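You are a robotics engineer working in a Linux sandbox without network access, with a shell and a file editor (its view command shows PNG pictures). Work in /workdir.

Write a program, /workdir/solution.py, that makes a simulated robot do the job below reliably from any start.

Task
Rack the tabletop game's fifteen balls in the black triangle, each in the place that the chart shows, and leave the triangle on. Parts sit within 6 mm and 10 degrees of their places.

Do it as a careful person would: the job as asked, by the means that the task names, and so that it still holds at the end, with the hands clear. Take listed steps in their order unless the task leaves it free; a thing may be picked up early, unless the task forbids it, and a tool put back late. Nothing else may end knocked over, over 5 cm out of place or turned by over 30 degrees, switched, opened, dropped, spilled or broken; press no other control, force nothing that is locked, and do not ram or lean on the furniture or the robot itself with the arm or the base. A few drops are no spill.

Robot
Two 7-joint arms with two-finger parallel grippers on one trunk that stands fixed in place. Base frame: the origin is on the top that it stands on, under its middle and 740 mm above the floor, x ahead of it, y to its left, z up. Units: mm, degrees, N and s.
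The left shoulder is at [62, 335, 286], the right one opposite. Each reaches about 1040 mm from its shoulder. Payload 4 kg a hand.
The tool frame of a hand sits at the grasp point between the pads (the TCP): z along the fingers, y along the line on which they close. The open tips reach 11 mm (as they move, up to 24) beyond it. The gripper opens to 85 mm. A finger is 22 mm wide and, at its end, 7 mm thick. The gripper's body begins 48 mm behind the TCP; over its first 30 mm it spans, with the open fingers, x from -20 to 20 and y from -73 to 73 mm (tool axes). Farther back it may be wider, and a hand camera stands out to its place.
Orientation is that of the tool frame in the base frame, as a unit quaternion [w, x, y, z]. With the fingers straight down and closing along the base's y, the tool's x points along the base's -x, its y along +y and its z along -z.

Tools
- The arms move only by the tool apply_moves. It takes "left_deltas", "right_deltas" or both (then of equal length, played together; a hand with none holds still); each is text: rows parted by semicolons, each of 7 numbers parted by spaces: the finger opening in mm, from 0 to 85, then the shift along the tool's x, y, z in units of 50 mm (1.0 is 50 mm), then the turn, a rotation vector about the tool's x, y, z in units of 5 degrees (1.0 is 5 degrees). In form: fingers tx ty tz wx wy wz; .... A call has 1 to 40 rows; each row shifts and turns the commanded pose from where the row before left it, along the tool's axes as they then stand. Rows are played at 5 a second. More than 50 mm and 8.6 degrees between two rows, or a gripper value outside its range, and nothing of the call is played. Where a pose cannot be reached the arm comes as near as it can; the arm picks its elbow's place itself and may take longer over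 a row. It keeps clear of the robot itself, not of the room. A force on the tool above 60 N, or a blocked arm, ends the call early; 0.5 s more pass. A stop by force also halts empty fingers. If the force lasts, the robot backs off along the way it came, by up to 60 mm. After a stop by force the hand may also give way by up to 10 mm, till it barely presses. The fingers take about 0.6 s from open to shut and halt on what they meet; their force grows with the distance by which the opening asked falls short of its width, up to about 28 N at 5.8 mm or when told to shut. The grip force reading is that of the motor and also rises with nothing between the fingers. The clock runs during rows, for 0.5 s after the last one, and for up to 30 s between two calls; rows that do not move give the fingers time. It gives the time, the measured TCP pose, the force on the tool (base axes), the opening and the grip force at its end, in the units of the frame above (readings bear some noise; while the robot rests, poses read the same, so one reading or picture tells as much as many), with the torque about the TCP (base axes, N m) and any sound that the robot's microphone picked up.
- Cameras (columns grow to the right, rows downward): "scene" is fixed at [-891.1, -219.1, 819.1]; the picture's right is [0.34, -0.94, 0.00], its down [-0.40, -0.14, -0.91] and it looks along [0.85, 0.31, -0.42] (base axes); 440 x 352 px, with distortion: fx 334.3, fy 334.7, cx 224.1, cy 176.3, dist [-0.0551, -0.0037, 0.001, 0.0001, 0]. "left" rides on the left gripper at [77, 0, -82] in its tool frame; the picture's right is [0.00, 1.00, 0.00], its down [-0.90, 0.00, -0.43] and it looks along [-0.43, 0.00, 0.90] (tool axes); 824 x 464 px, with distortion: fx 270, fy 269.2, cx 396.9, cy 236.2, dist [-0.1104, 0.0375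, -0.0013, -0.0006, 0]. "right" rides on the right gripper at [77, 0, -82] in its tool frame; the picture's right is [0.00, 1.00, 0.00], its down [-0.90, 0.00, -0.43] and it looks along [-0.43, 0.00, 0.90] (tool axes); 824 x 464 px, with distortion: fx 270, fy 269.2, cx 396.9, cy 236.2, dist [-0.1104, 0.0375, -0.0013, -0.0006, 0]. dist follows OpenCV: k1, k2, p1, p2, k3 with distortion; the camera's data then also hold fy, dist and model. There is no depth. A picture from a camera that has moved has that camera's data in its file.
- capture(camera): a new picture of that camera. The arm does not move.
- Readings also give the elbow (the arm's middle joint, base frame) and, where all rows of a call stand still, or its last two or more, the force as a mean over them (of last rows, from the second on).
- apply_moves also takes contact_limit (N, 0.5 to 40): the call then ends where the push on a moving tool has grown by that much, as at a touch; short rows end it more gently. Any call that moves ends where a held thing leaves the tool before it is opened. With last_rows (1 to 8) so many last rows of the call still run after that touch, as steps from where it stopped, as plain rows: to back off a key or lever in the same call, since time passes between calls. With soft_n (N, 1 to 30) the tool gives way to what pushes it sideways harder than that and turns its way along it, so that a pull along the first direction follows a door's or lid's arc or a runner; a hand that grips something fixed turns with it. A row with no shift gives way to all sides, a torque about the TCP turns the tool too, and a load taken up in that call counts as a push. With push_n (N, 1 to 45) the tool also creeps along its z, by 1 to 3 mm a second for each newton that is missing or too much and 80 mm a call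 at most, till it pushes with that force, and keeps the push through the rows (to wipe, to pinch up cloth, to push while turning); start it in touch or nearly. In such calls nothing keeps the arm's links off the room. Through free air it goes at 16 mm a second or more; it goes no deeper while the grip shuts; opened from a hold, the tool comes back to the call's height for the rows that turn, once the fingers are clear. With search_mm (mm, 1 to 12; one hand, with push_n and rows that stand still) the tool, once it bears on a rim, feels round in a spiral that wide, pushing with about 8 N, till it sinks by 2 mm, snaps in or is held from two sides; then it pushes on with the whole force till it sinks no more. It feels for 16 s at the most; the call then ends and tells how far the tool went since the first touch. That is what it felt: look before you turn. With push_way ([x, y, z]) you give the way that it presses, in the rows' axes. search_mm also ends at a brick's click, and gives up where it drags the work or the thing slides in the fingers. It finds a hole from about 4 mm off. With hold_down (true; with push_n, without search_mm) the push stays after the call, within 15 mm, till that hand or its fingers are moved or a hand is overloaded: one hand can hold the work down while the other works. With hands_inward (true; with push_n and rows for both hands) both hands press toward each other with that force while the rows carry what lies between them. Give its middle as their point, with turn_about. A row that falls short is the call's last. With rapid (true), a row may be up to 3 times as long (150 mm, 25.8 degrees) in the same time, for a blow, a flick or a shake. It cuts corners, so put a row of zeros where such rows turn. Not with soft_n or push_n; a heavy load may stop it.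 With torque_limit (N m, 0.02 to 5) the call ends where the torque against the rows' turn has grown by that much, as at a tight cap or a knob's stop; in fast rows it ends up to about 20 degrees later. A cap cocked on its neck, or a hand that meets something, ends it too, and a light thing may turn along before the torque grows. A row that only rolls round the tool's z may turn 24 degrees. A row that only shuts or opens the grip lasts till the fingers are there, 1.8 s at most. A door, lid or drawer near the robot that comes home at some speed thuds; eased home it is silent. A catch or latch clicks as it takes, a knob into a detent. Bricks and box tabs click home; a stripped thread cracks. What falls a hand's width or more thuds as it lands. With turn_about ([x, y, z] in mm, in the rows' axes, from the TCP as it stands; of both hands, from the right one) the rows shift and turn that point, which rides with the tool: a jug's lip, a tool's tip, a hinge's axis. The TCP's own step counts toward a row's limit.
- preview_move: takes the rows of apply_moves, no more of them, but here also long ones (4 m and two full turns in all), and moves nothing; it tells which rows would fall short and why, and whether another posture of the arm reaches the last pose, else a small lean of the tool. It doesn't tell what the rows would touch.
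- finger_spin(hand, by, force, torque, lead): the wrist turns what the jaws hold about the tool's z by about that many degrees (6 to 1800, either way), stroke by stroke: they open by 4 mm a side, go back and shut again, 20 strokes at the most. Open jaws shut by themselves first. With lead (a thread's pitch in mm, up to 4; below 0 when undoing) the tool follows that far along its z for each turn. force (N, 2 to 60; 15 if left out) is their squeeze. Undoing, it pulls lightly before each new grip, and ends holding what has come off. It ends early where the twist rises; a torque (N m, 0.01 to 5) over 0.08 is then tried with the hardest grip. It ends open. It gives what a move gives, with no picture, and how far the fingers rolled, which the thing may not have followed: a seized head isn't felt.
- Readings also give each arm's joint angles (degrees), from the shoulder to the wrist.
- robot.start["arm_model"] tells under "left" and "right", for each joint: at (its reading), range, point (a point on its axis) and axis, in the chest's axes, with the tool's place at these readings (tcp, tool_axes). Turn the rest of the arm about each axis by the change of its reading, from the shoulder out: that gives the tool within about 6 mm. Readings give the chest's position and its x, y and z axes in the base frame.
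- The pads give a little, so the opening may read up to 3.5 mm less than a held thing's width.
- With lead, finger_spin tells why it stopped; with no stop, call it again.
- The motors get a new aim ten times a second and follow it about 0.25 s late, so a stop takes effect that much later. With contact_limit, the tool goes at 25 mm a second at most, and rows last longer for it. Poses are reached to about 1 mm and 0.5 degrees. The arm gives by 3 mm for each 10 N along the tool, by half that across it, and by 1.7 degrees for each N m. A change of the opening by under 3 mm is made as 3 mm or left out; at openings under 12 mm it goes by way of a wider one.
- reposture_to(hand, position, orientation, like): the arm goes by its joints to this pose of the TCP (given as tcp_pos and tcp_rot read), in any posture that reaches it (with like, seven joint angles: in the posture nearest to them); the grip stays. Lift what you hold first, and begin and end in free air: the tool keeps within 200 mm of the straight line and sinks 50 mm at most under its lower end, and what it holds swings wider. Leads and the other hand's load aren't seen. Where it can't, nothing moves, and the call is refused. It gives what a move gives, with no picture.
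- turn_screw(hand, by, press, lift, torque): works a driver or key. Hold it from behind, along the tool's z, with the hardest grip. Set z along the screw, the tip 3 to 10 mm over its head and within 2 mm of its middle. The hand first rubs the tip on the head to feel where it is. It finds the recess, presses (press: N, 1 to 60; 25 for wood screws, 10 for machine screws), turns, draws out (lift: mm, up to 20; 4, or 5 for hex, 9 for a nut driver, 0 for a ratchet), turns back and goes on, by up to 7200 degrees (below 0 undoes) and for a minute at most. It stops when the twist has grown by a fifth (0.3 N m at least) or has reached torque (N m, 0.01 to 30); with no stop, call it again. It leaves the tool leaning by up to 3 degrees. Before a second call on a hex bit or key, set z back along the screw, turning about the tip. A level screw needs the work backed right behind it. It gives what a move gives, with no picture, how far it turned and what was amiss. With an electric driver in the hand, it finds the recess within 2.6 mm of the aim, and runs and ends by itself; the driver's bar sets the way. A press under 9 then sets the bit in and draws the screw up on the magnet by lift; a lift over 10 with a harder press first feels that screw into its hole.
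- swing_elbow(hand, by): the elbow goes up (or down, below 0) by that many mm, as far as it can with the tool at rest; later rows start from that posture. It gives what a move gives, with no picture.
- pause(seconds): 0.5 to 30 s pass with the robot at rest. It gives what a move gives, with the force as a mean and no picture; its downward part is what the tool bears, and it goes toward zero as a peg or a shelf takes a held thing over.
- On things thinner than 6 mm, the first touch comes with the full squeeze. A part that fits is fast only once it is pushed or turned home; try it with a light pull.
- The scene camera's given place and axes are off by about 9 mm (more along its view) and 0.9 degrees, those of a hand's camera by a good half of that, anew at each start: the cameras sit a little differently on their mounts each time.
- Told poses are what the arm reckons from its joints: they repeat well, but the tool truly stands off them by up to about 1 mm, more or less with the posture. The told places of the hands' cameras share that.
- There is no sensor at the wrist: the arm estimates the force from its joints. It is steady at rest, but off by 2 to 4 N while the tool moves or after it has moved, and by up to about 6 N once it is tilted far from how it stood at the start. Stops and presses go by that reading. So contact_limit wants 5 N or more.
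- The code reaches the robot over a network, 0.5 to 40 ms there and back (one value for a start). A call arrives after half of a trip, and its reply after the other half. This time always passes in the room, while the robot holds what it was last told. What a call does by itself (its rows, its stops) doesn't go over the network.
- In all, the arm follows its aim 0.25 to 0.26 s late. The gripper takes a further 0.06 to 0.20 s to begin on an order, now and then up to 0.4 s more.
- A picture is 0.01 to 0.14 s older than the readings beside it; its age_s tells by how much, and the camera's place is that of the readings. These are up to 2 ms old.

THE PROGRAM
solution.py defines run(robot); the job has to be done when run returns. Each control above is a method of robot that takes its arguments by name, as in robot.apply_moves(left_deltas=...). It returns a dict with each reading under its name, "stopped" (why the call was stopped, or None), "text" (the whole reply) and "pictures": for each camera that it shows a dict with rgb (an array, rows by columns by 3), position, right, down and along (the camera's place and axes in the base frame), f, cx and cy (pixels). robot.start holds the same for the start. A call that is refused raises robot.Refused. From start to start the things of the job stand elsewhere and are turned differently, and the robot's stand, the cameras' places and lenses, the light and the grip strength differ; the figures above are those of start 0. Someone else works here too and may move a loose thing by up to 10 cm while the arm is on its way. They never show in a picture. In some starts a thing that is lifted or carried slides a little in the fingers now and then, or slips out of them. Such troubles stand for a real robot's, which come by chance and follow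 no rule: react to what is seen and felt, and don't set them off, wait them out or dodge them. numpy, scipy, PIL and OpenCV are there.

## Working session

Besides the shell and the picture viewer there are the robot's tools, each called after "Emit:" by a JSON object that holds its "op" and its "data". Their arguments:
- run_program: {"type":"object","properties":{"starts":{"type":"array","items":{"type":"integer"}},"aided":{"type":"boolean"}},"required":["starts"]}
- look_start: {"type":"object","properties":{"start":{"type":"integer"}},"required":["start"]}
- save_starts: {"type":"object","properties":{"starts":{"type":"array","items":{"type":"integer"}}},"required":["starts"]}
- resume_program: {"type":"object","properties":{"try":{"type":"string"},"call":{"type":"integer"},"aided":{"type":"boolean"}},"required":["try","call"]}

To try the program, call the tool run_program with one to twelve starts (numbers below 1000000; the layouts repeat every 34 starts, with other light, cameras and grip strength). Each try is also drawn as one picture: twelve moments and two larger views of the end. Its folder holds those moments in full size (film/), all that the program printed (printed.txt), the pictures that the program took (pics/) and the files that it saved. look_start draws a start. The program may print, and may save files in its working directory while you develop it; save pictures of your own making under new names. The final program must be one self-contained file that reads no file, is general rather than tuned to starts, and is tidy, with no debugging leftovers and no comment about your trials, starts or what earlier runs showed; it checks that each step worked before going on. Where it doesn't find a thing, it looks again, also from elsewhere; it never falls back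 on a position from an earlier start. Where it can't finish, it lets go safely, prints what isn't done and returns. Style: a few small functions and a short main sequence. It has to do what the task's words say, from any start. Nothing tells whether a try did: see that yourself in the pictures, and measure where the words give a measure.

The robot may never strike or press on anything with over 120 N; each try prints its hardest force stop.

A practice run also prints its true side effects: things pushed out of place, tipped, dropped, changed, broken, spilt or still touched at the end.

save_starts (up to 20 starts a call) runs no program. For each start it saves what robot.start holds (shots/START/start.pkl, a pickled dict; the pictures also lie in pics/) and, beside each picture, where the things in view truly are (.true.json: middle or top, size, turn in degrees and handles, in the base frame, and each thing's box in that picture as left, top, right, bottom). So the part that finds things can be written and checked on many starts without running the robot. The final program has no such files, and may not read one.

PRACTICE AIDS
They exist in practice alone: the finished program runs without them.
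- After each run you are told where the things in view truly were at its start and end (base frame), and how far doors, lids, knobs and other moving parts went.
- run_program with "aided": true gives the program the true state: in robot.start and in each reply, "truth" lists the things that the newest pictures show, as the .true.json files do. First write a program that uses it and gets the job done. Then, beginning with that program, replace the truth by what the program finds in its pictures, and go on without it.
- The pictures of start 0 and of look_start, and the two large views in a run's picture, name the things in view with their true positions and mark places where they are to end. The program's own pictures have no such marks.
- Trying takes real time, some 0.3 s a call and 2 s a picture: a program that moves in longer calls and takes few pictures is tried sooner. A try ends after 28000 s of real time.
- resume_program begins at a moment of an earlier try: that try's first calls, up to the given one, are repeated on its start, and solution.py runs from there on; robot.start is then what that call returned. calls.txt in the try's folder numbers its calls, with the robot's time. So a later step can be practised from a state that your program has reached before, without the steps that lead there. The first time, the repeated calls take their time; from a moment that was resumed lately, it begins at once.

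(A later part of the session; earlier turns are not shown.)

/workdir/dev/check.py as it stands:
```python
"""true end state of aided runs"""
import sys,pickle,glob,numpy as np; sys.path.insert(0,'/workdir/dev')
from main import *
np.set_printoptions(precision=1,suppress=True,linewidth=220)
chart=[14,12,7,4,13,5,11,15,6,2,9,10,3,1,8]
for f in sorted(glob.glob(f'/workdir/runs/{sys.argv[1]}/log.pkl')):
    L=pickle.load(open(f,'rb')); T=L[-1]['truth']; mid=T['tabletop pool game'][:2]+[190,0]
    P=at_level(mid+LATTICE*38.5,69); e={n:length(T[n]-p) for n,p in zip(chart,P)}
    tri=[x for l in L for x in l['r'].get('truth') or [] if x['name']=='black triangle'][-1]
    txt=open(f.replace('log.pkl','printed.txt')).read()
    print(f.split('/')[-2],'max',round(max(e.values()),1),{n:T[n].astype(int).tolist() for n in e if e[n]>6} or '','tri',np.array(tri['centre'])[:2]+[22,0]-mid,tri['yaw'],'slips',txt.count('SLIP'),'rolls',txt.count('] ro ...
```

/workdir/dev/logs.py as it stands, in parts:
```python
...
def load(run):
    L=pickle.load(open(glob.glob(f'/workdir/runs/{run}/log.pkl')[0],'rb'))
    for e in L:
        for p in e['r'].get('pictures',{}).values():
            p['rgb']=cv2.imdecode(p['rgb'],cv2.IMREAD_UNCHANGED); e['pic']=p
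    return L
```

Emit:
{"op": "run_program", "data": {"starts": [26,27,29,30,32,33], "aided": true}}

```text
start 26: the program ran to its end; ended at 859 s after 575 calls; force stops 0; side effects: none; picture: runs/013_start26/film.png
truly, at the start (base frame, mm): mini one ball middle [455.0, -85.0, 69.0], turned 26.0 degrees; mini nine ball middle [384.0, -259.0, 69.0], turned 32.0 degrees; mini two ball middle [317.0, -258.0, 69.0], turned 34.0 degrees; mini three ball middle [386.0, -89.0, 69.0], turned -9.0 degrees; mini eight ball middle [529.0, -172.0, 69.0], turned 17.0 degrees; mini ten ball middle [529.0, -86.0, 69.0], turned -3.0 degrees; mini eleven ball middle [321.0, -85.0, 69.0], turned -4.0 degrees; mini four ball middle [254.0, -256.0, 69.0], turned 5.0 degrees; mini twelve ball middle [461.0, -173.0, 69.0], turned -18.0 degrees; mini five ball middle [387.0, -169.0, 69.0], turned -29.0 degrees; mini six ball middle [531.0, -253.0, 69.0], turned -3.0 degrees; mini thirteen ball middle [456.0, -257.0, 69.0], turned -17.0 degrees; mini fourteen ball middle [245.0, -87.0, 69.0], turned -9.0 degrees; mini seven ball middle [255.0, -174.0, 69.0], turned -1.0 degrees; mini fifteen ball middle [320.0, -167.0, 69.0], turned 15.0 degrees; tabletop pool game middle [510.0, -165.0, 38.0], turned 0.0 degrees
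truly, at the end (base frame, mm): mini one ball middle [614.0, -165.0, 69.0], turned 27.0 degrees; mini nine ball middle [646.0, -185.0, 69.0], turned 92.0 degrees; mini two ball middle [647.0, -145.0, 69.0], turned -25.0 degrees; mini three ball middle [680.0, -204.0, 69.0], turned -9.0 degrees; mini eight ball middle [680.0, -166.0, 69.0], turned 17.0 degrees; mini ten ball middle [680.0, -126.0, 69.0], turned -4.0 degrees; mini eleven ball middle [715.0, -223.0, 69.0], turned -119.0 degrees; mini four ball middle [714.0, -184.0, 69.0], turned 60.0 degrees; mini twelve ball middle [715.0, -145.0, 69.0], turned -13.0 degrees; mini five ball middle [714.0, -107.0, 69.0], turned -26.0 degrees; mini six ball middle [748.0, -242.0, 69.0], turned -63.0 degrees; mini thirteen ball middle [748.0, -204.0, 69.0], turned -93.0 degrees; mini fourteen ball middle [747.0, -165.0, 69.0], turned -5.0 degrees; mini seven ball middle [749.0, -127.0, 69.0], turned 55.0 degrees; mini fifteen ball middle [748.0, -89.0, 69.0], turned 75.0 degrees; tabletop pool game middle [510.0, -165.0, 38.0], turned 0.0 degrees
 0.1] max 1.7 J3 8
Done: all fifteen balls are in their places.
clock 859.4 calls 575 pictures 187
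................................................................................................................................................................................................................................................................................................................................................................................................................................................................................................................................................................................................................................................................................................................................................................................................................................................................................................................................................................................................................................................................................................................................................................................................................................................................................................................................................................................................................................................................................................................................................................................................................................................................................................................................................................................................................................................................................................................................................................................................................................................................................................................................................................................................................................................................................................................................................................................................................................................................................................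

start 27: the program ran to its end; ended at 635 s after 430 calls; force stops 0; side effects: none; picture: runs/013_start27/film.png
truly, at the start (base frame, mm): mini one ball middle [455.0, -85.0, 69.0], turned 26.0 degrees; mini nine ball middle [384.0, -259.0, 69.0], turned 32.0 degrees; mini two ball middle [317.0, -258.0, 69.0], turned 34.0 degrees; mini three ball middle [386.0, -89.0, 69.0], turned -9.0 degrees; mini eight ball middle [528.0, -173.0, 69.0], turned 17.0 degrees; mini ten ball middle [529.0, -86.0, 69.0], turned -4.0 degrees; mini eleven ball middle [321.0, -86.0, 69.0], turned -4.0 degrees; mini four ball middle [254.0, -256.0, 69.0], turned 5.0 degrees; mini twelve ball middle [461.0, -173.0, 69.0], turned -18.0 degrees; mini five ball middle [387.0, -169.0, 69.0], turned -29.0 degrees; mini six ball middle [531.0, -253.0, 69.0], turned -3.0 degrees; mini thirteen ball middle [456.0, -257.0, 69.0], turned -17.0 degrees; mini fourteen ball middle [245.0, -87.0, 69.0], turned -9.0 degrees; mini seven ball middle [255.0, -174.0, 69.0], turned -1.0 degrees; mini fifteen ball middle [320.0, -167.0, 69.0], turned 15.0 degrees; rack chart middle [605.0, 211.0, 120.0], turned 9.0 degrees
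truly, at the end (base frame, mm): mini one ball middle [615.0, -171.0, 69.0], turned 26.0 degrees; mini nine ball middle [648.0, -190.0, 69.0], turned 91.0 degrees; mini two ball middle [648.0, -150.0, 69.0], turned -24.0 degrees; mini three ball middle [683.0, -210.0, 69.0], turned 74.0 degrees; mini eight ball middle [683.0, -168.0, 69.0], turned 80.0 degrees; mini ten ball middle [682.0, -130.0, 69.0], turned -2.0 degrees; mini eleven ball middle [717.0, -227.0, 69.0], turned -40.0 degrees; mini four ball middle [717.0, -188.0, 69.0], turned 65.0 degrees; mini twelve ball middle [716.0, -150.0, 69.0], turned -14.0 degrees; mini five ball middle [715.0, -111.0, 69.0], turned -86.0 degrees; mini six ball middle [751.0, -245.0, 69.0], turned 86.0 degrees; mini thirteen ball middle [750.0, -207.0, 69.0], turned -76.0 degrees; mini fourteen ball middle [750.0, -169.0, 69.0], turned 137.0 degrees; mini seven ball middle [749.0, -131.0, 69.0], turned -26.0 degrees; mini fifteen ball middle [748.0, -93.0, 69.0], turned 77.0 degrees; tabletop pool game middle [510.0, -165.0, 38.0], turned 0.0 degrees
.8] max 2.9 J3 -10
Done: all fifteen balls are in their places.
clock 635.1 calls 430 pictures 140
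................................................................................................................................................................................................................................................................................................................................................................................................................................................................................................................................................................................................................................................................................................................................................................................................................................................................................................................................................................................................................................................................................................................................................................................................................................................................................................................................................................................................................................................................................................................................................................................................................................................................................................................................................................................................................................................................................................................................................................................................................................................................................................................................................................................................................................................................................................................................................................................................................................................................................................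

start 29: the program ran to its end; ended at 541 s after 380 calls; force stops 0; side effects: none; picture: runs/013_start29/film.png
truly, at the start (base frame, mm): mini one ball middle [455.0, -85.0, 69.0], turned 26.0 degrees; mini nine ball middle [384.0, -259.0, 69.0], turned 32.0 degrees; mini two ball middle [317.0, -258.0, 69.0], turned 34.0 degrees; mini three ball middle [386.0, -89.0, 69.0], turned -9.0 degrees; mini eight ball middle [529.0, -172.0, 69.0], turned 17.0 degrees; mini ten ball middle [529.0, -86.0, 69.0], turned -3.0 degrees; mini eleven ball middle [321.0, -85.0, 69.0], turned -4.0 degrees; mini four ball middle [254.0, -256.0, 69.0], turned 5.0 degrees; mini twelve ball middle [461.0, -173.0, 69.0], turned -18.0 degrees; mini five ball middle [387.0, -169.0, 69.0], turned -29.0 degrees; mini six ball middle [531.0, -253.0, 69.0], turned -3.0 degrees; mini thirteen ball middle [456.0, -257.0, 69.0], turned -17.0 degrees; mini fourteen ball middle [245.0, -87.0, 69.0], turned -9.0 degrees; mini seven ball middle [255.0, -174.0, 69.0], turned -1.0 degrees; mini fifteen ball middle [320.0, -167.0, 69.0], turned 15.0 degrees; rack chart middle [624.0, 202.0, 120.0], turned 1.0 degrees
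truly, at the end (base frame, mm): mini one ball middle [611.0, -166.0, 69.0], turned 26.0 degrees; mini nine ball middle [644.0, -185.0, 69.0], turned 93.0 degrees; mini two ball middle [644.0, -144.0, 69.0], turned -26.0 degrees; mini three ball middle [678.0, -204.0, 69.0], turned -35.0 degrees; mini eight ball middle [677.0, -164.0, 69.0], turned 20.0 degrees; mini ten ball middle [679.0, -126.0, 69.0], turned -3.0 degrees; mini eleven ball middle [711.0, -224.0, 69.0], turned -12.0 degrees; mini four ball middle [711.0, -185.0, 69.0], turned 64.0 degrees; mini twelve ball middle [712.0, -145.0, 69.0], turned -18.0 degrees; mini five ball middle [711.0, -106.0, 69.0], turned -89.0 degrees; mini six ball middle [745.0, -242.0, 69.0], turned 125.0 degrees; mini thirteen ball middle [745.0, -204.0, 69.0], turned -77.0 degrees; mini fourteen ball middle [745.0, -166.0, 69.0], turned 39.0 degrees; mini seven ball middle [745.0, -125.0, 69.0], turned 60.0 degrees; mini fifteen ball middle [745.0, -87.0, 69.0], turned 75.0 degrees; tabletop pool game middle [510.0, -165.0, 38.0], turned 0.0 degrees
0.8] max 1.9 J3 22
Done: all fifteen balls are in their places.
clock 541.4 calls 380 pictures 124
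................................................................................................................................................................................................................................................................................................................................................................................................................................................................................................................................................................................................................................................................................................................................................................................................................................................................................................................................................................................................................................................................................................................................................................................................................................................................................................................................................................................................................................................................................................................................................................................................................................................................................................................................................................................................................................................................................................................................................................................................................................................................................................................................................................................................................................................................................................................................................................................................................................................................................................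

start 30: the program ran to its end; ended at 793 s after 541 calls; force stops 0; side effects: none; picture: runs/013_start30/film.png
truly, at the start (base frame, mm): mini one ball middle [455.0, -85.0, 69.0], turned 26.0 degrees; mini nine ball middle [384.0, -259.0, 69.0], turned 32.0 degrees; mini two ball middle [317.0, -258.0, 69.0], turned 34.0 degrees; mini three ball middle [386.0, -89.0, 69.0], turned -9.0 degrees; mini eight ball middle [529.0, -172.0, 69.0], turned 17.0 degrees; mini ten ball middle [529.0, -86.0, 69.0], turned -3.0 degrees; mini eleven ball middle [321.0, -85.0, 69.0], turned -4.0 degrees; mini four ball middle [254.0, -256.0, 69.0], turned 5.0 degrees; mini twelve ball middle [461.0, -173.0, 69.0], turned -18.0 degrees; mini five ball middle [387.0, -169.0, 69.0], turned -29.0 degrees; mini six ball middle [531.0, -253.0, 69.0], turned -3.0 degrees; mini thirteen ball middle [456.0, -257.0, 69.0], turned -17.0 degrees; mini fourteen ball middle [245.0, -87.0, 69.0], turned -9.0 degrees; mini seven ball middle [255.0, -174.0, 69.0], turned -1.0 degrees; mini fifteen ball middle [320.0, -167.0, 69.0], turned 15.0 degrees; tabletop pool game middle [510.0, -165.0, 38.0], turned 0.0 degrees
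truly, at the end (base frame, mm): mini one ball middle [612.0, -167.0, 69.0], turned 26.0 degrees; mini nine ball middle [644.0, -188.0, 69.0], turned 91.0 degrees; mini two ball middle [645.0, -148.0, 69.0], turned -26.0 degrees; mini three ball middle [679.0, -207.0, 69.0], turned -10.0 degrees; mini eight ball middle [678.0, -169.0, 69.0], turned 17.0 degrees; mini ten ball middle [679.0, -129.0, 69.0], turned -4.0 degrees; mini eleven ball middle [713.0, -226.0, 69.0], turned 55.0 degrees; mini four ball middle [714.0, -188.0, 69.0], turned 60.0 degrees; mini twelve ball middle [714.0, -148.0, 69.0], turned 11.0 degrees; mini five ball middle [712.0, -110.0, 69.0], turned -89.0 degrees; mini six ball middle [745.0, -246.0, 69.0], turned -63.0 degrees; mini thirteen ball middle [746.0, -207.0, 69.0], turned -129.0 degrees; mini fourteen ball middle [747.0, -168.0, 69.0], turned -27.0 degrees; mini seven ball middle [747.0, -130.0, 69.0], turned 55.0 degrees; mini fifteen ball middle [745.0, -91.0, 69.0], turned 73.0 degrees; tabletop pool game middle [510.0, -165.0, 38.0], turned 0.0 degrees
 1.7] max 2.5 J3 8
Done: all fifteen balls are in their places.
clock 792.9 calls 541 pictures 175
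................................................................................................................................................................................................................................................................................................................................................................................................................................................................................................................................................................................................................................................................................................................................................................................................................................................................................................................................................................................................................................................................................................................................................................................................................................................................................................................................................................................................................................................................................................................................................................................................................................................................................................................................................................................................................................................................................................................................................................................................................................................................................................................................................................................................................................................................................................................................................................................................................................................................................................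

start 32: the program ran to its end; ended at 806 s after 539 calls; force stops 0; side effects: none; picture: runs/013_start32/film.png
truly, at the start (base frame, mm): mini one ball middle [455.0, -85.0, 69.0], turned 26.0 degrees; mini nine ball middle [384.0, -259.0, 69.0], turned 32.0 degrees; mini two ball middle [317.0, -258.0, 69.0], turned 34.0 degrees; mini three ball middle [386.0, -89.0, 69.0], turned -9.0 degrees; mini eight ball middle [528.0, -173.0, 69.0], turned 17.0 degrees; mini ten ball middle [529.0, -86.0, 69.0], turned -4.0 degrees; mini eleven ball middle [321.0, -86.0, 69.0], turned -4.0 degrees; mini four ball middle [254.0, -256.0, 69.0], turned 5.0 degrees; mini twelve ball middle [461.0, -173.0, 69.0], turned -18.0 degrees; mini five ball middle [387.0, -169.0, 69.0], turned -29.0 degrees; mini six ball middle [531.0, -253.0, 69.0], turned -3.0 degrees; mini thirteen ball middle [456.0, -257.0, 69.0], turned -17.0 degrees; mini fourteen ball middle [245.0, -87.0, 69.0], turned -9.0 degrees; mini seven ball middle [255.0, -174.0, 69.0], turned -1.0 degrees; mini fifteen ball middle [320.0, -167.0, 69.0], turned 15.0 degrees; rack chart middle [534.0, 235.0, 120.0], turned -24.0 degrees
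truly, at the end (base frame, mm): mini one ball middle [609.0, -161.0, 69.0], turned 26.0 degrees; mini nine ball middle [642.0, -180.0, 69.0], turned 43.0 degrees; mini two ball middle [643.0, -142.0, 69.0], turned 12.0 degrees; mini three ball middle [676.0, -200.0, 69.0], turned -10.0 degrees; mini eight ball middle [676.0, -162.0, 69.0], turned 18.0 degrees; mini ten ball middle [676.0, -121.0, 69.0], turned -4.0 degrees; mini eleven ball middle [710.0, -218.0, 69.0], turned -2.0 degrees; mini four ball middle [711.0, -180.0, 69.0], turned 64.0 degrees; mini twelve ball middle [710.0, -142.0, 69.0], turned -7.0 degrees; mini five ball middle [710.0, -103.0, 69.0], turned -88.0 degrees; mini six ball middle [742.0, -238.0, 69.0], turned -3.0 degrees; mini thirteen ball middle [744.0, -200.0, 69.0], turned -78.0 degrees; mini fourteen ball middle [744.0, -161.0, 69.0], turned 6.0 degrees; mini seven ball middle [743.0, -123.0, 69.0], turned -40.0 degrees; mini fifteen ball middle [743.0, -84.0, 69.0], turned 75.0 degrees; tabletop pool game middle [510.0, -165.0, 38.0], turned 0.0 degrees
1.7] max 2.6 J3 -6
Done: all fifteen balls are in their places.
clock 805.5 calls 539 pictures 176
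................................................................................................................................................................................................................................................................................................................................................................................................................................................................................................................................................................................................................................................................................................................................................................................................................................................................................................................................................................................................................................................................................................................................................................................................................................................................................................................................................................................................................................................................................................................................................................................................................................................................................................................................................................................................................................................................................................................................................................................................................................................................................................................................................................................................................................................................................................................................................................................................................................................................................................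

start 33: the program ran to its end; ended at 546 s after 381 calls; force stops 0; side effects: none; picture: runs/013_start33/film.png
truly, at the start (base frame, mm): mini one ball middle [455.0, -85.0, 69.0], turned 26.0 degrees; mini nine ball middle [384.0, -259.0, 69.0], turned 32.0 degrees; mini two ball middle [317.0, -258.0, 69.0], turned 34.0 degrees; mini three ball middle [386.0, -89.0, 69.0], turned -9.0 degrees; mini eight ball middle [529.0, -172.0, 69.0], turned 17.0 degrees; mini ten ball middle [529.0, -86.0, 69.0], turned -3.0 degrees; mini eleven ball middle [321.0, -85.0, 69.0], turned -4.0 degrees; mini four ball middle [254.0, -256.0, 69.0], turned 5.0 degrees; mini twelve ball middle [461.0, -173.0, 69.0], turned -18.0 degrees; mini five ball middle [387.0, -169.0, 69.0], turned -29.0 degrees; mini six ball middle [531.0, -253.0, 69.0], turned -3.0 degrees; mini thirteen ball middle [456.0, -257.0, 69.0], turned -17.0 degrees; mini fourteen ball middle [245.0, -87.0, 69.0], turned -9.0 degrees; mini seven ball middle [255.0, -174.0, 69.0], turned -1.0 degrees; mini fifteen ball middle [320.0, -167.0, 69.0], turned 15.0 degrees; tabletop pool game middle [510.0, -165.0, 38.0], turned 0.0 degrees
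truly, at the end (base frame, mm): mini one ball middle [611.0, -165.0, 69.0], turned 24.0 degrees; mini nine ball middle [644.0, -184.0, 69.0], turned 133.0 degrees; mini two ball middle [645.0, -145.0, 69.0], turned -25.0 degrees; mini three ball middle [678.0, -203.0, 69.0], turned -9.0 degrees; mini eight ball middle [680.0, -163.0, 69.0], turned 17.0 degrees; mini ten ball middle [677.0, -125.0, 69.0], turned -4.0 degrees; mini eleven ball middle [712.0, -222.0, 69.0], turned 56.0 degrees; mini four ball middle [712.0, -183.0, 69.0], turned 62.0 degrees; mini twelve ball middle [713.0, -144.0, 69.0], turned -17.0 degrees; mini five ball middle [711.0, -105.0, 69.0], turned -68.0 degrees; mini six ball middle [745.0, -241.0, 69.0], turned 19.0 degrees; mini thirteen ball middle [745.0, -203.0, 69.0], turned -77.0 degrees; mini fourteen ball middle [746.0, -165.0, 69.0], turned -10.0 degrees; mini seven ball middle [746.0, -125.0, 69.0], turned 59.0 degrees; mini fifteen ball middle [744.0, -87.0, 69.0], turned 97.0 degrees; tabletop pool game middle [510.0, -165.0, 38.0], turned 0.0 degrees
1. ] max 1.9 J3 10
Done: all fifteen balls are in their places.
clock 545.6 calls 381 pictures 124
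................................................................................................................................................................................................................................................................................................................................................................................................................................................................................................................................................................................................................................................................................................................................................................................................................................................................................................................................................................................................................................................................................................................................................................................................................................................................................................................................................................................................................................................................................................................................................................................................................................................................................................................................................................................................................................................................................................................................................................................................................................................................................................................................................................................................................................................................................................................................................................................................................................................................................................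
```

```bash
cd /workdir && python dev/check.py '013*' | cut -c1-330; cat > dev/tri.py <<'E'
import sys,pickle,glob,numpy as np
np.set_printoptions(precision=0,suppress=True,linewidth=220)
for f in sorted(glob.glob(f'/workdir/runs/{sys.argv[1]}/log.pkl')):
    L=pickle.load(open(f,'rb')); print(f.split('/')[-2]); prev=None; since=[]
    for i,e in enumerate(L):
        w=[w for w in e['who'] if w in('pick','put','roll','survey','let_go')]; w=w[-1] if w else ''
        if 'put' in e['who'] and e['who'][-2]=='put': w='SLIP'
        if not since or since[-1]!=w: since.append(w)
        t=[x for x in e['r'].get('truth') or [] if x['name']=='black triangle']
        if t:
            c=np.r_[t[0]['centre'],t[0]['yaw']]
            if prev is not None and np.abs(c-prev).max()>1.5: print('   ',i,since,e['who'][-2],c-prev)
            if prev is None or np.abs(c-prev).max()>1.5: prev=c
            since=[]
E
python dev/tri.py '013*'; grep -E "SLIP|roll|tidy|False|STOP|SOUND|n=1[0-4]" runs/013_start2[67]/printed.txt | cut -d: -f2- | cut -c1-190
```

```text
013_start26 max 4.6  tri [3. 0.] 90.0 slips 4 rolls 14 picks 20 failed 0 stops 0 ['Done: all fifteen balls are in their places.']
013_start27 max 8.3 {14: [750, -169, 69], 12: [716, -150, 69], 7: [749, -131, 69], 4: [717, -188, 69], 13: [750, -207, 69], 11: [717, -227, 69], 15: [748, -93, 69], 6: [751, -245, 69], 9: [648, -190, 69], 3: [683, -210, 69], 1: [615, -171, 69], 8: [683, -168, 69]} tri [ 4. -5.] 91.0 slips 4 rolls 4 picks 19 failed 0 stops 0 ['Do
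013_start29 max 1.8  tri [0. 0.] 90.0 slips 4 rolls 0 picks 19 failed 0 stops 0 ['Done: all fifteen balls are in their places.']
013_start30 max 4.7  tri [ 1. -3.] 90.0 slips 4 rolls 8 picks 22 failed 0 stops 0 ['Done: all fifteen balls are in their places.']
013_start32 max 5.8  tri [-2.  4.] 90.0 slips 4 rolls 16 picks 17 failed 0 stops 0 ['Done: all fifteen balls are in their places.']
013_start33 max 3.0  tri [0. 1.] 90.0 slips 4 rolls 0 picks 19 failed 0 stops 0 ['Done: all fifteen balls are in their places.']
013_start26
    78 ['SLIP'] put [2. 0. 0. 0.]
    134 ['survey', 'pick', 'put'] carry [ 0. -3.  0.  0.]
    222 ['survey', 'pick', 'put'] carry [1. 2. 0. 0.]
013_start27
    83 ['survey', 'pick', 'put'] carry [ 4. -6.  0.  1.]
013_start29
013_start30
    143 ['survey', 'pick', 'put'] carry [ 1. -4.  0. -1.]
013_start32
    74 ['survey', 'pick', 'put'] carry [-1.  3.  0.  1.]
013_start33
   SLIP 4 share 0.98 at [ 664.4 -192.   113.3] width 37.6
   SLIP 13 share 0.87 at [ 746.5 -202.8  116.1] width 0.0
[239s #149 cpu0.0] roll (13, array([ 748.6, -242. ,   69.1]), array([ 0., 13.,  0.]), array([ 748., -228.,   69.])) J3 12
[239s #149 cpu0.0] tidy {14: [747, -164, 69], 12: [710, -140, 69], 7: [747, -123, 69], 4: [714, -181, 69], 13: [749, -242, 69]} J3 12
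[260s #161 cpu0.0] roll (13, array([ 748. , -228.7,   69.1]), array([ 0., 13.,  0.]), array([ 747., -215.,   69.])) J3 14
[260s #161 cpu0.0] tidy {14: [747, -163, 69], 12: [710, -140, 69], 7: [748, -124, 69], 4: [713, -181, 69], 13: [748, -229, 69]} J3 14
[280s #173 cpu0.0] roll (13, array([ 747.5, -215.4,   69.1]), array([0., 9., 0.]), array([ 747., -206.,   69.])) J3 12
[280s #173 cpu0.0] tidy {14: [747, -163, 69], 12: [710, -139, 69], 7: [748, -124, 69], 4: [713, -181, 69], 13: [747, -215, 69]} J3 12
[301s #185 cpu0.0] roll (4, array([ 713.5, -180.5,   69.1]), array([ 1.2, -6.9,  0. ]), array([ 714., -187.,   69.])) J3 12
[301s #185 cpu0.0] tidy {14: [747, -163, 69], 12: [710, -139, 69], 7: [748, -124, 69], 4: [713, -180, 69]} J3 12
[320s #197 cpu0.0] roll (12, array([ 710.3, -139.4,   69.1]), array([ 3.1, -8.5,  0. ]), array([ 713., -147.,   69.])) J3 10
[320s #197 cpu0.0] tidy {14: [747, -163, 69], 12: [710, -139, 69], 7: [749, -124, 69]} J3 10
[338s #209 cpu0.0] roll (7, array([ 747.2, -123.2,   69.1]), array([ 0.5, -3. ,  0. ]), array([ 744., -126.,   69.])) J3 11
[338s #209 cpu0.0] tidy {7: [747, -123, 69]} J3 11
   SLIP 5 share 0.9 at [ 715.9 -109.4  116.1] width 0.0
[390s #244 cpu0.1] tidy {12: [714, -151, 69], 5: [598, -80, 69]} J3 -3
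[406s #256 cpu0.0] roll (12, array([ 713.5, -151.2,   69.1]), array([0.5, 3. , 0. ]), array([ 714., -148.,   69.])) J3 -12
[406s #256 cpu0.0] tidy {12: [713, -151, 69]} J3 -12
   SLIP 11 share 0.72 at [ 649.  -201.6  115.1] width 0.0
[475s #303 cpu0.0] roll (11, array([ 685.5, -122.9,   69.1]), array([ -4.4, -12.2,   0. ]), array([ 681., -135.,   69.])) J3 -1
[475s #303 cpu0.0] tidy {4: [714, -189, 69], 5: [719, -103, 69], 11: [685, -123, 69]} J3 -1
[494s #315 cpu0.0] roll (11, array([ 681.2, -135.1,   69.1]), array([ -4.4, -12.2,   0. ]), array([ 676., -148.,   69.])) J3 8
[494s #315 cpu0.0] tidy {14: [749, -170, 69], 12: [716, -151, 69], 4: [714, -190, 69], 13: [748, -209, 69], 5: [719, -103, 69], 11: [681, -135, 69]} J3 8
[522s #334 cpu0.1] tidy {14: [749, -170, 69], 12: [716, -151, 69], 4: [714, -190, 69], 13: [748, -209, 69], 5: [719, -103, 69], 11: [595, -80, 69]} J3 30
[542s #347 cpu0.0] roll (12, array([ 715.6, -151.8,   69.1]), array([-1. ,  5.9,  0. ]), array([ 714., -145.,   69.])) J3 13
[542s #347 cpu0.0] tidy {14: [749, -171, 69], 12: [716, -152, 69], 4: [714, -190, 69], 13: [748, -209, 69], 5: [719, -104, 69]} J3 13
[561s #359 cpu0.0] roll (5, array([ 718.9, -103.6,   69.1]), array([-4.6, -3.9,  0. ]), array([ 714., -107.,   69.])) J3 -7
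[561s #359 cpu0.0] tidy {14: [749, -171, 69], 4: [714, -189, 69], 13: [748, -209, 69], 5: [719, -104, 69]} J3 -7
[579s #371 cpu0.0] roll (14, array([ 748.8, -170.6,   69.1]), array([-0.9,  4.9,  0. ]), array([ 747., -166.,   69.])) J3 16
[579s #371 cpu0.0] tidy {14: [749, -171, 69], 4: [714, -190, 69], 13: [748, -209, 69]} J3 16
[597s #383 cpu0.0] roll (4, array([ 714.2, -189.4,   69.1]), array([0.9, 4.9, 0. ]), array([ 714., -185.,   69.])) J3 -6
[597s #383 cpu0.0] tidy {4: [714, -189, 69], 13: [748, -209, 69]} J3 -6
[616s #395 cpu0.0] roll (13, array([ 747.8, -208.9,   69.1]), array([0.9, 4.9, 0. ]), array([ 748., -204.,   69.])) J3 0
[616s #395 cpu0.0] tidy {13: [748, -209, 69]} J3 0
   SLIP 14 share 0.93 at [ 743.9 -163.5  115.4] width 0.0
[95s #51 cpu0.0] roll (14, array([ 740.6, -161.2,   69.8]), array([ 3.8, -3.2,  0. ]), array([ 744., -165.,   69.])) J3 4
[95s #51 cpu0.0] tidy {14: [741, -161, 70]} J3 4
   SLIP 7 share 0.79 at [ 692.9 -130.4  113.2] width 0.0
[167s #98 cpu0.0] roll (7, array([ 751.1, -237.8,   69.8]), array([ 0., 13.,  0.]), array([ 751., -226.,   69.])) J3 32
[167s #98 cpu0.0] tidy {14: [744, -165, 70], 12: [711, -145, 70], 7: [751, -238, 70]} J3 32
[197s #117 cpu0.1] tidy {14: [744, -165, 70], 12: [711, -145, 70], 7: [610, -78, 70]} J3 25
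[214s #129 cpu0.0] roll (14, array([ 743.9, -164.6,   69.8]), array([ 4.6, -3.9,  0. ]), array([ 748., -170.,   69.])) J3 31
[214s #129 cpu0.0] tidy {14: [744, -165, 70], 12: [711, -145, 70]} J3 31
[232s #141 cpu0.0] roll (12, array([ 711.1, -144.7,   69.8]), array([ 3.9, -4.6,  0. ]), array([ 715., -150.,   69.])) J3 38
[232s #141 cpu0.0] tidy {12: [711, -145, 70]} J3 38
   SLIP 7 share 0.01 at [668.8 -99.6 114.9] width 0.0
   SLIP 11 share 0.2 at [ 453.  -131.1  116. ] width 0.0
```

```bash
cd /workdir && cat dev/main.py dev/tail.py > solution.py && python -c "import solution"
```

```text
(no output)
```

Emit:
{"op": "run_program", "data": {"starts": [1040,2077,31415,48213,90210,123456,271828,404040,555555,662607,808081,999983]}}

```text
start 1040: the program ran to its end; ended at 444 s after 317 calls; force stops 0; side effects: none; picture: runs/014_start1040/film.png
truly, at the start (base frame, mm): mini one ball middle [455.0, -85.0, 69.0], turned 26.0 degrees; mini nine ball middle [384.0, -259.0, 69.0], turned 32.0 degrees; mini two ball middle [317.0, -258.0, 69.0], turned 34.0 degrees; mini three ball middle [386.0, -89.0, 69.0], turned -9.0 degrees; mini eight ball middle [529.0, -172.0, 69.0], turned 17.0 degrees; mini ten ball middle [529.0, -86.0, 69.0], turned -3.0 degrees; mini eleven ball middle [321.0, -85.0, 69.0], turned -4.0 degrees; mini four ball middle [254.0, -256.0, 69.0], turned 5.0 degrees; mini twelve ball middle [461.0, -173.0, 69.0], turned -18.0 degrees; mini five ball middle [387.0, -169.0, 69.0], turned -29.0 degrees; mini six ball middle [531.0, -253.0, 69.0], turned -3.0 degrees; mini thirteen ball middle [456.0, -257.0, 69.0], turned -17.0 degrees; mini fourteen ball middle [245.0, -87.0, 69.0], turned -9.0 degrees;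 mini seven ball middle [255.0, -174.0, 69.0], turned -1.0 degrees; mini fifteen ball middle [320.0, -167.0, 69.0], turned 15.0 degrees; rack chart middle [520.0, 258.0, 120.0], turned -9.0 degrees
truly, at the end (base frame, mm): mini one ball middle [611.0, -164.0, 69.0], turned 27.0 degrees; mini nine ball middle [646.0, -184.0, 69.0], turned 92.0 degrees; mini two ball middle [644.0, -144.0, 69.0], turned -26.0 degrees; mini three ball middle [679.0, -205.0, 69.0], turned -9.0 degrees; mini eight ball middle [679.0, -164.0, 69.0], turned 17.0 degrees; mini ten ball middle [679.0, -125.0, 69.0], turned -3.0 degrees; mini eleven ball middle [713.0, -222.0, 69.0], turned 56.0 degrees; mini four ball middle [712.0, -183.0, 69.0], turned 64.0 degrees; mini twelve ball middle [713.0, -145.0, 69.0], turned -17.0 degrees; mini five ball middle [712.0, -107.0, 69.0], turned -88.0 degrees; mini six ball middle [745.0, -242.0, 69.0], turned -63.0 degrees; mini thirteen ball middle [746.0, -202.0, 69.0], turned -77.0 degrees; mini fourteen ball middle [746.0, -164.0, 69.0], turned -10.0 degrees; mini seven ball middle [746.0, -126.0, 69.0], turned 59.0 degrees; mini fifteen ball middle [745.0, -87.0, 69.0], turned 75.0 degrees; tabletop pool game middle [510.0, -165.0, 38.0], turned 0.0 degrees
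-164.2] 0.0  J3 -2
Done: all fifteen balls are in their places.
clock 444.0 calls 317 pictures 104
.............................................................................................................................................................................................................................................................................................................................................................................................................................................................................................................................................................................................................................................................................................................................................................................................................................................................................................................................................................................................................................................................................................................................................................................................................................................................................................................................................................................................................................................................................................................................................................................................................................................................................................................................................................................................................................................................................................................................................................................................................................................................................................................................................................................................................................................................................................................................................................................................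...................................................................................................

start 2077: the program ran to its end; ended at 461 s after 329 calls; force stops 0; side effects: none; picture: runs/014_start2077/film.png
truly, at the start (base frame, mm): mini one ball middle [455.0, -85.0, 69.0], turned 26.0 degrees; mini nine ball middle [384.0, -259.0, 69.0], turned 32.0 degrees; mini two ball middle [317.0, -258.0, 69.0], turned 34.0 degrees; mini three ball middle [386.0, -89.0, 69.0], turned -9.0 degrees; mini eight ball middle [529.0, -172.0, 69.0], turned 17.0 degrees; mini ten ball middle [529.0, -86.0, 69.0], turned -3.0 degrees; mini eleven ball middle [321.0, -85.0, 69.0], turned -4.0 degrees; mini four ball middle [254.0, -256.0, 69.0], turned 5.0 degrees; mini twelve ball middle [461.0, -173.0, 69.0], turned -18.0 degrees; mini five ball middle [387.0, -169.0, 69.0], turned -29.0 degrees; mini six ball middle [531.0, -253.0, 69.0], turned -3.0 degrees; mini thirteen ball middle [456.0, -257.0, 69.0], turned -17.0 degrees; mini fourteen ball middle [245.0, -87.0, 69.0], turned -9.0 degrees; mini seven ball middle [255.0, -174.0, 69.0], turned -1.0 degrees; mini fifteen ball middle [320.0, -167.0, 69.0], turned 15.0 degrees; rack chart middle [557.0, 210.0, 120.0], turned 1.0 degrees
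truly, at the end (base frame, mm): mini one ball middle [611.0, -164.0, 69.0], turned 26.0 degrees; mini nine ball middle [644.0, -184.0, 69.0], turned 92.0 degrees; mini two ball middle [645.0, -145.0, 69.0], turned -26.0 degrees; mini three ball middle [677.0, -203.0, 69.0], turned -9.0 degrees; mini eight ball middle [677.0, -165.0, 69.0], turned 17.0 degrees; mini ten ball middle [679.0, -126.0, 69.0], turned -3.0 degrees; mini eleven ball middle [712.0, -222.0, 69.0], turned 57.0 degrees; mini four ball middle [712.0, -184.0, 69.0], turned 64.0 degrees; mini twelve ball middle [712.0, -145.0, 69.0], turned -18.0 degrees; mini five ball middle [711.0, -106.0, 69.0], turned -90.0 degrees; mini six ball middle [745.0, -242.0, 69.0], turned -63.0 degrees; mini thirteen ball middle [746.0, -203.0, 69.0], turned -77.0 degrees; mini fourteen ball middle [745.0, -165.0, 69.0], turned -9.0 degrees; mini seven ball middle [745.0, -127.0, 69.0], turned 59.0 degrees; mini fifteen ball middle [745.0, -88.0, 69.0], turned 75.0 degrees; tabletop pool game middle [510.0, -165.0, 38.0], turned 0.0 degrees
164.6] -0.0  J3 -1
Done: all fifteen balls are in their places.
clock 461.3 calls 329 pictures 108
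................................................................................................................................................................................................................................................................................................................................................................................................................................................................................................................................................................................................................................................................................................................................................................................................................................................................................................................................................................................................................................................................................................................................................................................................................................................................................................................................................................................................................................................................................................................................................................................................................................................................................................................................................................................................................................................................................................................................................................................................................................................................................................................................................................................................................................................................................................................................................................................................................................................................................................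

start 31415: the program ran to its end; ended at 453 s after 317 calls; force stops 0; side effects: none; picture: runs/014_start31415/film.png
truly, at the start (base frame, mm): mini one ball middle [455.0, -85.0, 69.0], turned 26.0 degrees; mini nine ball middle [384.0, -259.0, 69.0], turned 32.0 degrees; mini two ball middle [317.0, -258.0, 69.0], turned 34.0 degrees; mini three ball middle [386.0, -89.0, 69.0], turned -9.0 degrees; mini eight ball middle [529.0, -172.0, 69.0], turned 17.0 degrees; mini ten ball middle [529.0, -86.0, 69.0], turned -3.0 degrees; mini eleven ball middle [321.0, -85.0, 69.0], turned -4.0 degrees; mini four ball middle [254.0, -256.0, 69.0], turned 5.0 degrees; mini twelve ball middle [461.0, -173.0, 69.0], turned -18.0 degrees; mini five ball middle [387.0, -169.0, 69.0], turned -29.0 degrees; mini six ball middle [531.0, -253.0, 69.0], turned -3.0 degrees; mini thirteen ball middle [456.0, -257.0, 69.0], turned -17.0 degrees; mini fourteen ball middle [245.0, -87.0, 69.0], turned -9.0 degrees; mini seven ball middle [255.0, -174.0, 69.0], turned -1.0 degrees; mini fifteen ball middle [320.0, -167.0, 69.0], turned 15.0 degrees; rack chart middle [521.0, 249.0, 120.0], turned 22.0 degrees
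truly, at the end (base frame, mm): mini one ball middle [610.0, -164.0, 69.0], turned 25.0 degrees; mini nine ball middle [643.0, -184.0, 69.0], turned 89.0 degrees; mini two ball middle [644.0, -144.0, 69.0], turned -26.0 degrees; mini three ball middle [678.0, -204.0, 69.0], turned -13.0 degrees; mini eight ball middle [679.0, -162.0, 69.0], turned 74.0 degrees; mini ten ball middle [678.0, -124.0, 69.0], turned -3.0 degrees; mini eleven ball middle [711.0, -221.0, 69.0], turned 56.0 degrees; mini four ball middle [712.0, -183.0, 69.0], turned 64.0 degrees; mini twelve ball middle [712.0, -144.0, 69.0], turned -18.0 degrees; mini five ball middle [711.0, -106.0, 69.0], turned -89.0 degrees; mini six ball middle [744.0, -242.0, 69.0], turned -62.0 degrees; mini thirteen ball middle [745.0, -203.0, 69.0], turned -76.0 degrees; mini fourteen ball middle [745.0, -165.0, 69.0], turned -8.0 degrees; mini seven ball middle [745.0, -125.0, 69.0], turned 58.0 degrees; mini fifteen ball middle [744.0, -87.0, 69.0], turned 74.0 degrees; tabletop pool game middle [510.0, -165.0, 38.0], turned 0.0 degrees
-163.3] 0.1  J3 -3
Done: all fifteen balls are in their places.
clock 453.3 calls 317 pictures 104
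................................................................................................................................................................................................................................................................................................................................................................................................................................................................................................................................................................................................................................................................................................................................................................................................................................................................................................................................................................................................................................................................................................................................................................................................................................................................................................................................................................................................................................................................................................................................................................................................................................................................................................................................................................................................................................................................................................................................................................................................................................................................................................................................................................................................................................................................................................................................................................................................................................................................................................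

start 48213: the program ran to its end; ended at 470 s after 329 calls; force stops 0; side effects: none; picture: runs/014_start48213/film.png
truly, at the start (base frame, mm): mini one ball middle [505.0, -85.0, 69.0], turned 26.0 degrees; mini nine ball middle [434.0, -259.0, 69.0], turned 32.0 degrees; mini two ball middle [367.0, -258.0, 69.0], turned 34.0 degrees; mini three ball middle [436.0, -89.0, 69.0], turned -9.0 degrees; mini eight ball middle [579.0, -172.0, 69.0], turned 17.0 degrees; mini ten ball middle [579.0, -86.0, 69.0], turned -3.0 degrees; mini eleven ball middle [371.0, -85.0, 69.0], turned -4.0 degrees; mini four ball middle [304.0, -256.0, 69.0], turned 5.0 degrees; mini twelve ball middle [511.0, -173.0, 69.0], turned -18.0 degrees; mini five ball middle [437.0, -169.0, 69.0], turned -29.0 degrees; mini six ball middle [581.0, -253.0, 69.0], turned -3.0 degrees; mini thirteen ball middle [506.0, -257.0, 69.0], turned -17.0 degrees; mini fourteen ball middle [295.0, -86.0, 69.0], turned -9.0 degrees; mini seven ball middle [305.0, -174.0, 69.0], turned -1.0 degrees; mini fifteen ball middle [370.0, -167.0, 69.0], turned 15.0 degrees; rack chart middle [670.0, 236.0, 120.0], turned -5.0 degrees
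truly, at the end (base frame, mm): mini one ball middle [662.0, -163.0, 69.0], turned 25.0 degrees; mini nine ball middle [694.0, -182.0, 69.0], turned 94.0 degrees; mini two ball middle [695.0, -144.0, 69.0], turned -29.0 degrees; mini three ball middle [729.0, -203.0, 69.0], turned -11.0 degrees; mini eight ball middle [729.0, -161.0, 69.0], turned 11.0 degrees; mini ten ball middle [730.0, -123.0, 69.0], turned -3.0 degrees; mini eleven ball middle [762.0, -222.0, 69.0], turned 56.0 degrees; mini four ball middle [763.0, -184.0, 69.0], turned 65.0 degrees; mini twelve ball middle [763.0, -143.0, 69.0], turned -19.0 degrees; mini five ball middle [763.0, -105.0, 69.0], turned -89.0 degrees; mini six ball middle [796.0, -240.0, 69.0], turned -63.0 degrees; mini thirteen ball middle [796.0, -202.0, 69.0], turned -77.0 degrees; mini fourteen ball middle [796.0, -164.0, 69.0], turned -9.0 degrees; mini seven ball middle [797.0, -125.0, 69.0], turned 57.0 degrees; mini fifteen ball middle [796.0, -87.0, 69.0], turned 72.0 degrees; tabletop pool game middle [560.0, -165.0, 38.0], turned 0.0 degrees
163. ] -0.3  J3 -1
Done: all fifteen balls are in their places.
clock 470.2 calls 329 pictures 108
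................................................................................................................................................................................................................................................................................................................................................................................................................................................................................................................................................................................................................................................................................................................................................................................................................................................................................................................................................................................................................................................................................................................................................................................................................................................................................................................................................................................................................................................................................................................................................................................................................................................................................................................................................................................................................................................................................................................................................................................................................................................................................................................................................................................................................................................................................................................................................................................................................................................................................................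

start 90210: the program ran to its end; ended at 446 s after 317 calls; force stops 0; side effects: none; picture: runs/014_start90210/film.png
truly, at the start (base frame, mm): mini one ball middle [455.0, -85.0, 69.0], turned 26.0 degrees; mini nine ball middle [384.0, -259.0, 69.0], turned 32.0 degrees; mini two ball middle [317.0, -258.0, 69.0], turned 34.0 degrees; mini three ball middle [386.0, -89.0, 69.0], turned -9.0 degrees; mini eight ball middle [529.0, -172.0, 69.0], turned 17.0 degrees; mini ten ball middle [529.0, -86.0, 69.0], turned -3.0 degrees; mini eleven ball middle [321.0, -85.0, 69.0], turned -4.0 degrees; mini four ball middle [254.0, -256.0, 69.0], turned 5.0 degrees; mini twelve ball middle [461.0, -173.0, 69.0], turned -18.0 degrees; mini five ball middle [387.0, -169.0, 69.0], turned -29.0 degrees; mini six ball middle [531.0, -253.0, 69.0], turned -3.0 degrees; mini thirteen ball middle [456.0, -257.0, 69.0], turned -17.0 degrees; mini fourteen ball middle [245.0, -87.0, 69.0], turned -9.0 degrees; mini seven ball middle [255.0, -174.0, 69.0], turned -1.0 degrees; mini fifteen ball middle [320.0, -167.0, 69.0], turned 15.0 degrees; rack chart middle [579.0, 256.0, 120.0], turned -4.0 degrees
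truly, at the end (base frame, mm): mini one ball middle [611.0, -164.0, 69.0], turned 25.0 degrees; mini nine ball middle [643.0, -184.0, 69.0], turned 93.0 degrees; mini two ball middle [644.0, -144.0, 69.0], turned -25.0 degrees; mini three ball middle [679.0, -201.0, 69.0], turned -9.0 degrees; mini eight ball middle [678.0, -163.0, 69.0], turned 17.0 degrees; mini ten ball middle [677.0, -124.0, 69.0], turned -2.0 degrees; mini eleven ball middle [712.0, -221.0, 69.0], turned 56.0 degrees; mini four ball middle [712.0, -182.0, 69.0], turned 63.0 degrees; mini twelve ball middle [712.0, -144.0, 69.0], turned -19.0 degrees; mini five ball middle [711.0, -104.0, 69.0], turned -88.0 degrees; mini six ball middle [745.0, -241.0, 69.0], turned -63.0 degrees; mini thirteen ball middle [745.0, -202.0, 69.0], turned -77.0 degrees; mini fourteen ball middle [746.0, -164.0, 69.0], turned -9.0 degrees; mini seven ball middle [745.0, -125.0, 69.0], turned 57.0 degrees; mini fifteen ball middle [744.0, -86.0, 69.0], turned 75.0 degrees; tabletop pool game middle [510.0, -165.0, 38.0], turned 0.0 degrees
162.3] -0.1  J3 -2
Done: all fifteen balls are in their places.
clock 446.4 calls 317 pictures 104
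................................................................................................................................................................................................................................................................................................................................................................................................................................................................................................................................................................................................................................................................................................................................................................................................................................................................................................................................................................................................................................................................................................................................................................................................................................................................................................................................................................................................................................................................................................................................................................................................................................................................................................................................................................................................................................................................................................................................................................................................................................................................................................................................................................................................................................................................................................................................................................................................................................................................................................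

start 123456: the program ran to its end; ended at 451 s after 317 calls; force stops 0; side effects: none; picture: runs/014_start123456/film.png
truly, at the start (base frame, mm): mini one ball middle [455.0, -85.0, 69.0], turned 26.0 degrees; mini nine ball middle [384.0, -259.0, 69.0], turned 32.0 degrees; mini two ball middle [317.0, -258.0, 69.0], turned 34.0 degrees; mini three ball middle [386.0, -89.0, 69.0], turned -9.0 degrees; mini eight ball middle [528.0, -173.0, 69.0], turned 17.0 degrees; mini ten ball middle [529.0, -86.0, 69.0], turned -4.0 degrees; mini eleven ball middle [321.0, -86.0, 69.0], turned -4.0 degrees; mini four ball middle [254.0, -256.0, 69.0], turned 5.0 degrees; mini twelve ball middle [461.0, -173.0, 69.0], turned -18.0 degrees; mini five ball middle [387.0, -169.0, 69.0], turned -29.0 degrees; mini six ball middle [531.0, -253.0, 69.0], turned -3.0 degrees; mini thirteen ball middle [456.0, -257.0, 69.0], turned -17.0 degrees; mini fourteen ball middle [245.0, -87.0, 69.0], turned -9.0 degrees; mini seven ball middle [255.0, -174.0, 69.0], turned -1.0 degrees; mini fifteen ball middle [320.0, -167.0, 69.0], turned 15.0 degrees; rack chart middle [584.0, 246.0, 120.0], turned 17.0 degrees
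truly, at the end (base frame, mm): mini one ball middle [611.0, -164.0, 69.0], turned 23.0 degrees; mini nine ball middle [643.0, -184.0, 69.0], turned 90.0 degrees; mini two ball middle [644.0, -143.0, 69.0], turned -26.0 degrees; mini three ball middle [676.0, -202.0, 69.0], turned -10.0 degrees; mini eight ball middle [679.0, -163.0, 69.0], turned 17.0 degrees; mini ten ball middle [677.0, -124.0, 69.0], turned -4.0 degrees; mini eleven ball middle [711.0, -221.0, 69.0], turned 57.0 degrees; mini four ball middle [712.0, -182.0, 69.0], turned 63.0 degrees; mini twelve ball middle [712.0, -143.0, 69.0], turned -18.0 degrees; mini five ball middle [711.0, -105.0, 69.0], turned -88.0 degrees; mini six ball middle [744.0, -241.0, 69.0], turned -62.0 degrees; mini thirteen ball middle [745.0, -202.0, 69.0], turned -77.0 degrees; mini fourteen ball middle [745.0, -164.0, 69.0], turned -9.0 degrees; mini seven ball middle [745.0, -125.0, 69.0], turned 58.0 degrees; mini fifteen ball middle [744.0, -86.0, 69.0], turned 75.0 degrees; tabletop pool game middle [510.0, -165.0, 38.0], turned 0.0 degrees
-162.1] 0.1  J3 -6
Done: all fifteen balls are in their places.
clock 450.5 calls 317 pictures 104
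................................................................................................................................................................................................................................................................................................................................................................................................................................................................................................................................................................................................................................................................................................................................................................................................................................................................................................................................................................................................................................................................................................................................................................................................................................................................................................................................................................................................................................................................................................................................................................................................................................................................................................................................................................................................................................................................................................................................................................................................................................................................................................................................................................................................................................................................................................................................................................................................................................................................................................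

start 271828: the program ran to its end; ended at 449 s after 317 calls; force stops 0; side effects: none; picture: runs/014_start271828/film.png
truly, at the start (base frame, mm): mini one ball middle [455.0, -85.0, 69.0], turned 26.0 degrees; mini nine ball middle [384.0, -259.0, 69.0], turned 32.0 degrees; mini two ball middle [317.0, -258.0, 69.0], turned 34.0 degrees; mini three ball middle [386.0, -89.0, 69.0], turned -9.0 degrees; mini eight ball middle [529.0, -172.0, 69.0], turned 17.0 degrees; mini ten ball middle [529.0, -86.0, 69.0], turned -3.0 degrees; mini eleven ball middle [321.0, -85.0, 69.0], turned -4.0 degrees; mini four ball middle [254.0, -256.0, 69.0], turned 5.0 degrees; mini twelve ball middle [461.0, -173.0, 69.0], turned -18.0 degrees; mini five ball middle [387.0, -169.0, 69.0], turned -29.0 degrees; mini six ball middle [531.0, -253.0, 69.0], turned -3.0 degrees; mini thirteen ball middle [456.0, -257.0, 69.0], turned -17.0 degrees; mini fourteen ball middle [245.0, -87.0, 69.0], turned -9.0 degrees; mini seven ball middle [255.0, -174.0, 69.0], turned -1.0 degrees; mini fifteen ball middle [320.0, -167.0, 69.0], turned 15.0 degrees; rack chart middle [534.0, 236.0, 120.0], turned -24.0 degrees
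truly, at the end (base frame, mm): mini one ball middle [611.0, -165.0, 69.0], turned 26.0 degrees; mini nine ball middle [644.0, -185.0, 69.0], turned 92.0 degrees; mini two ball middle [643.0, -145.0, 69.0], turned -24.0 degrees; mini three ball middle [678.0, -205.0, 69.0], turned -8.0 degrees; mini eight ball middle [676.0, -164.0, 69.0], turned 17.0 degrees; mini ten ball middle [677.0, -126.0, 69.0], turned -4.0 degrees; mini eleven ball middle [711.0, -224.0, 69.0], turned 57.0 degrees; mini twelve ball middle [712.0, -144.0, 69.0], turned -21.0 degrees; mini five ball middle [711.0, -106.0, 69.0], turned -89.0 degrees; mini six ball middle [745.0, -242.0, 69.0], turned -63.0 degrees; mini thirteen ball middle [746.0, -203.0, 69.0], turned -77.0 degrees; mini fifteen ball middle [745.0, -88.0, 69.0], turned 75.0 degrees; tabletop pool game middle [510.0, -165.0, 38.0], turned 0.0 degrees; rack chart middle [534.0, 236.0, 120.0], turned -24.0 degrees
-165.9] 0.0  J3 -6
Done: all fifteen balls are in their places.
clock 448.7 calls 317 pictures 104
.................................................................................................................................................................................................................................................................................................................................................................................................................................................................................................................................................................................................................................................................................................................................................................................................................................................................................................................................................................................................................................................................................................................................................................................................................................................................................................................................................................................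...............................................................................................................................................................................................................................................................................................................................................................................................................................................................................................................................................................................................................................................................................................................................................................................................................................................................................................................................................................................................................................................................................................................

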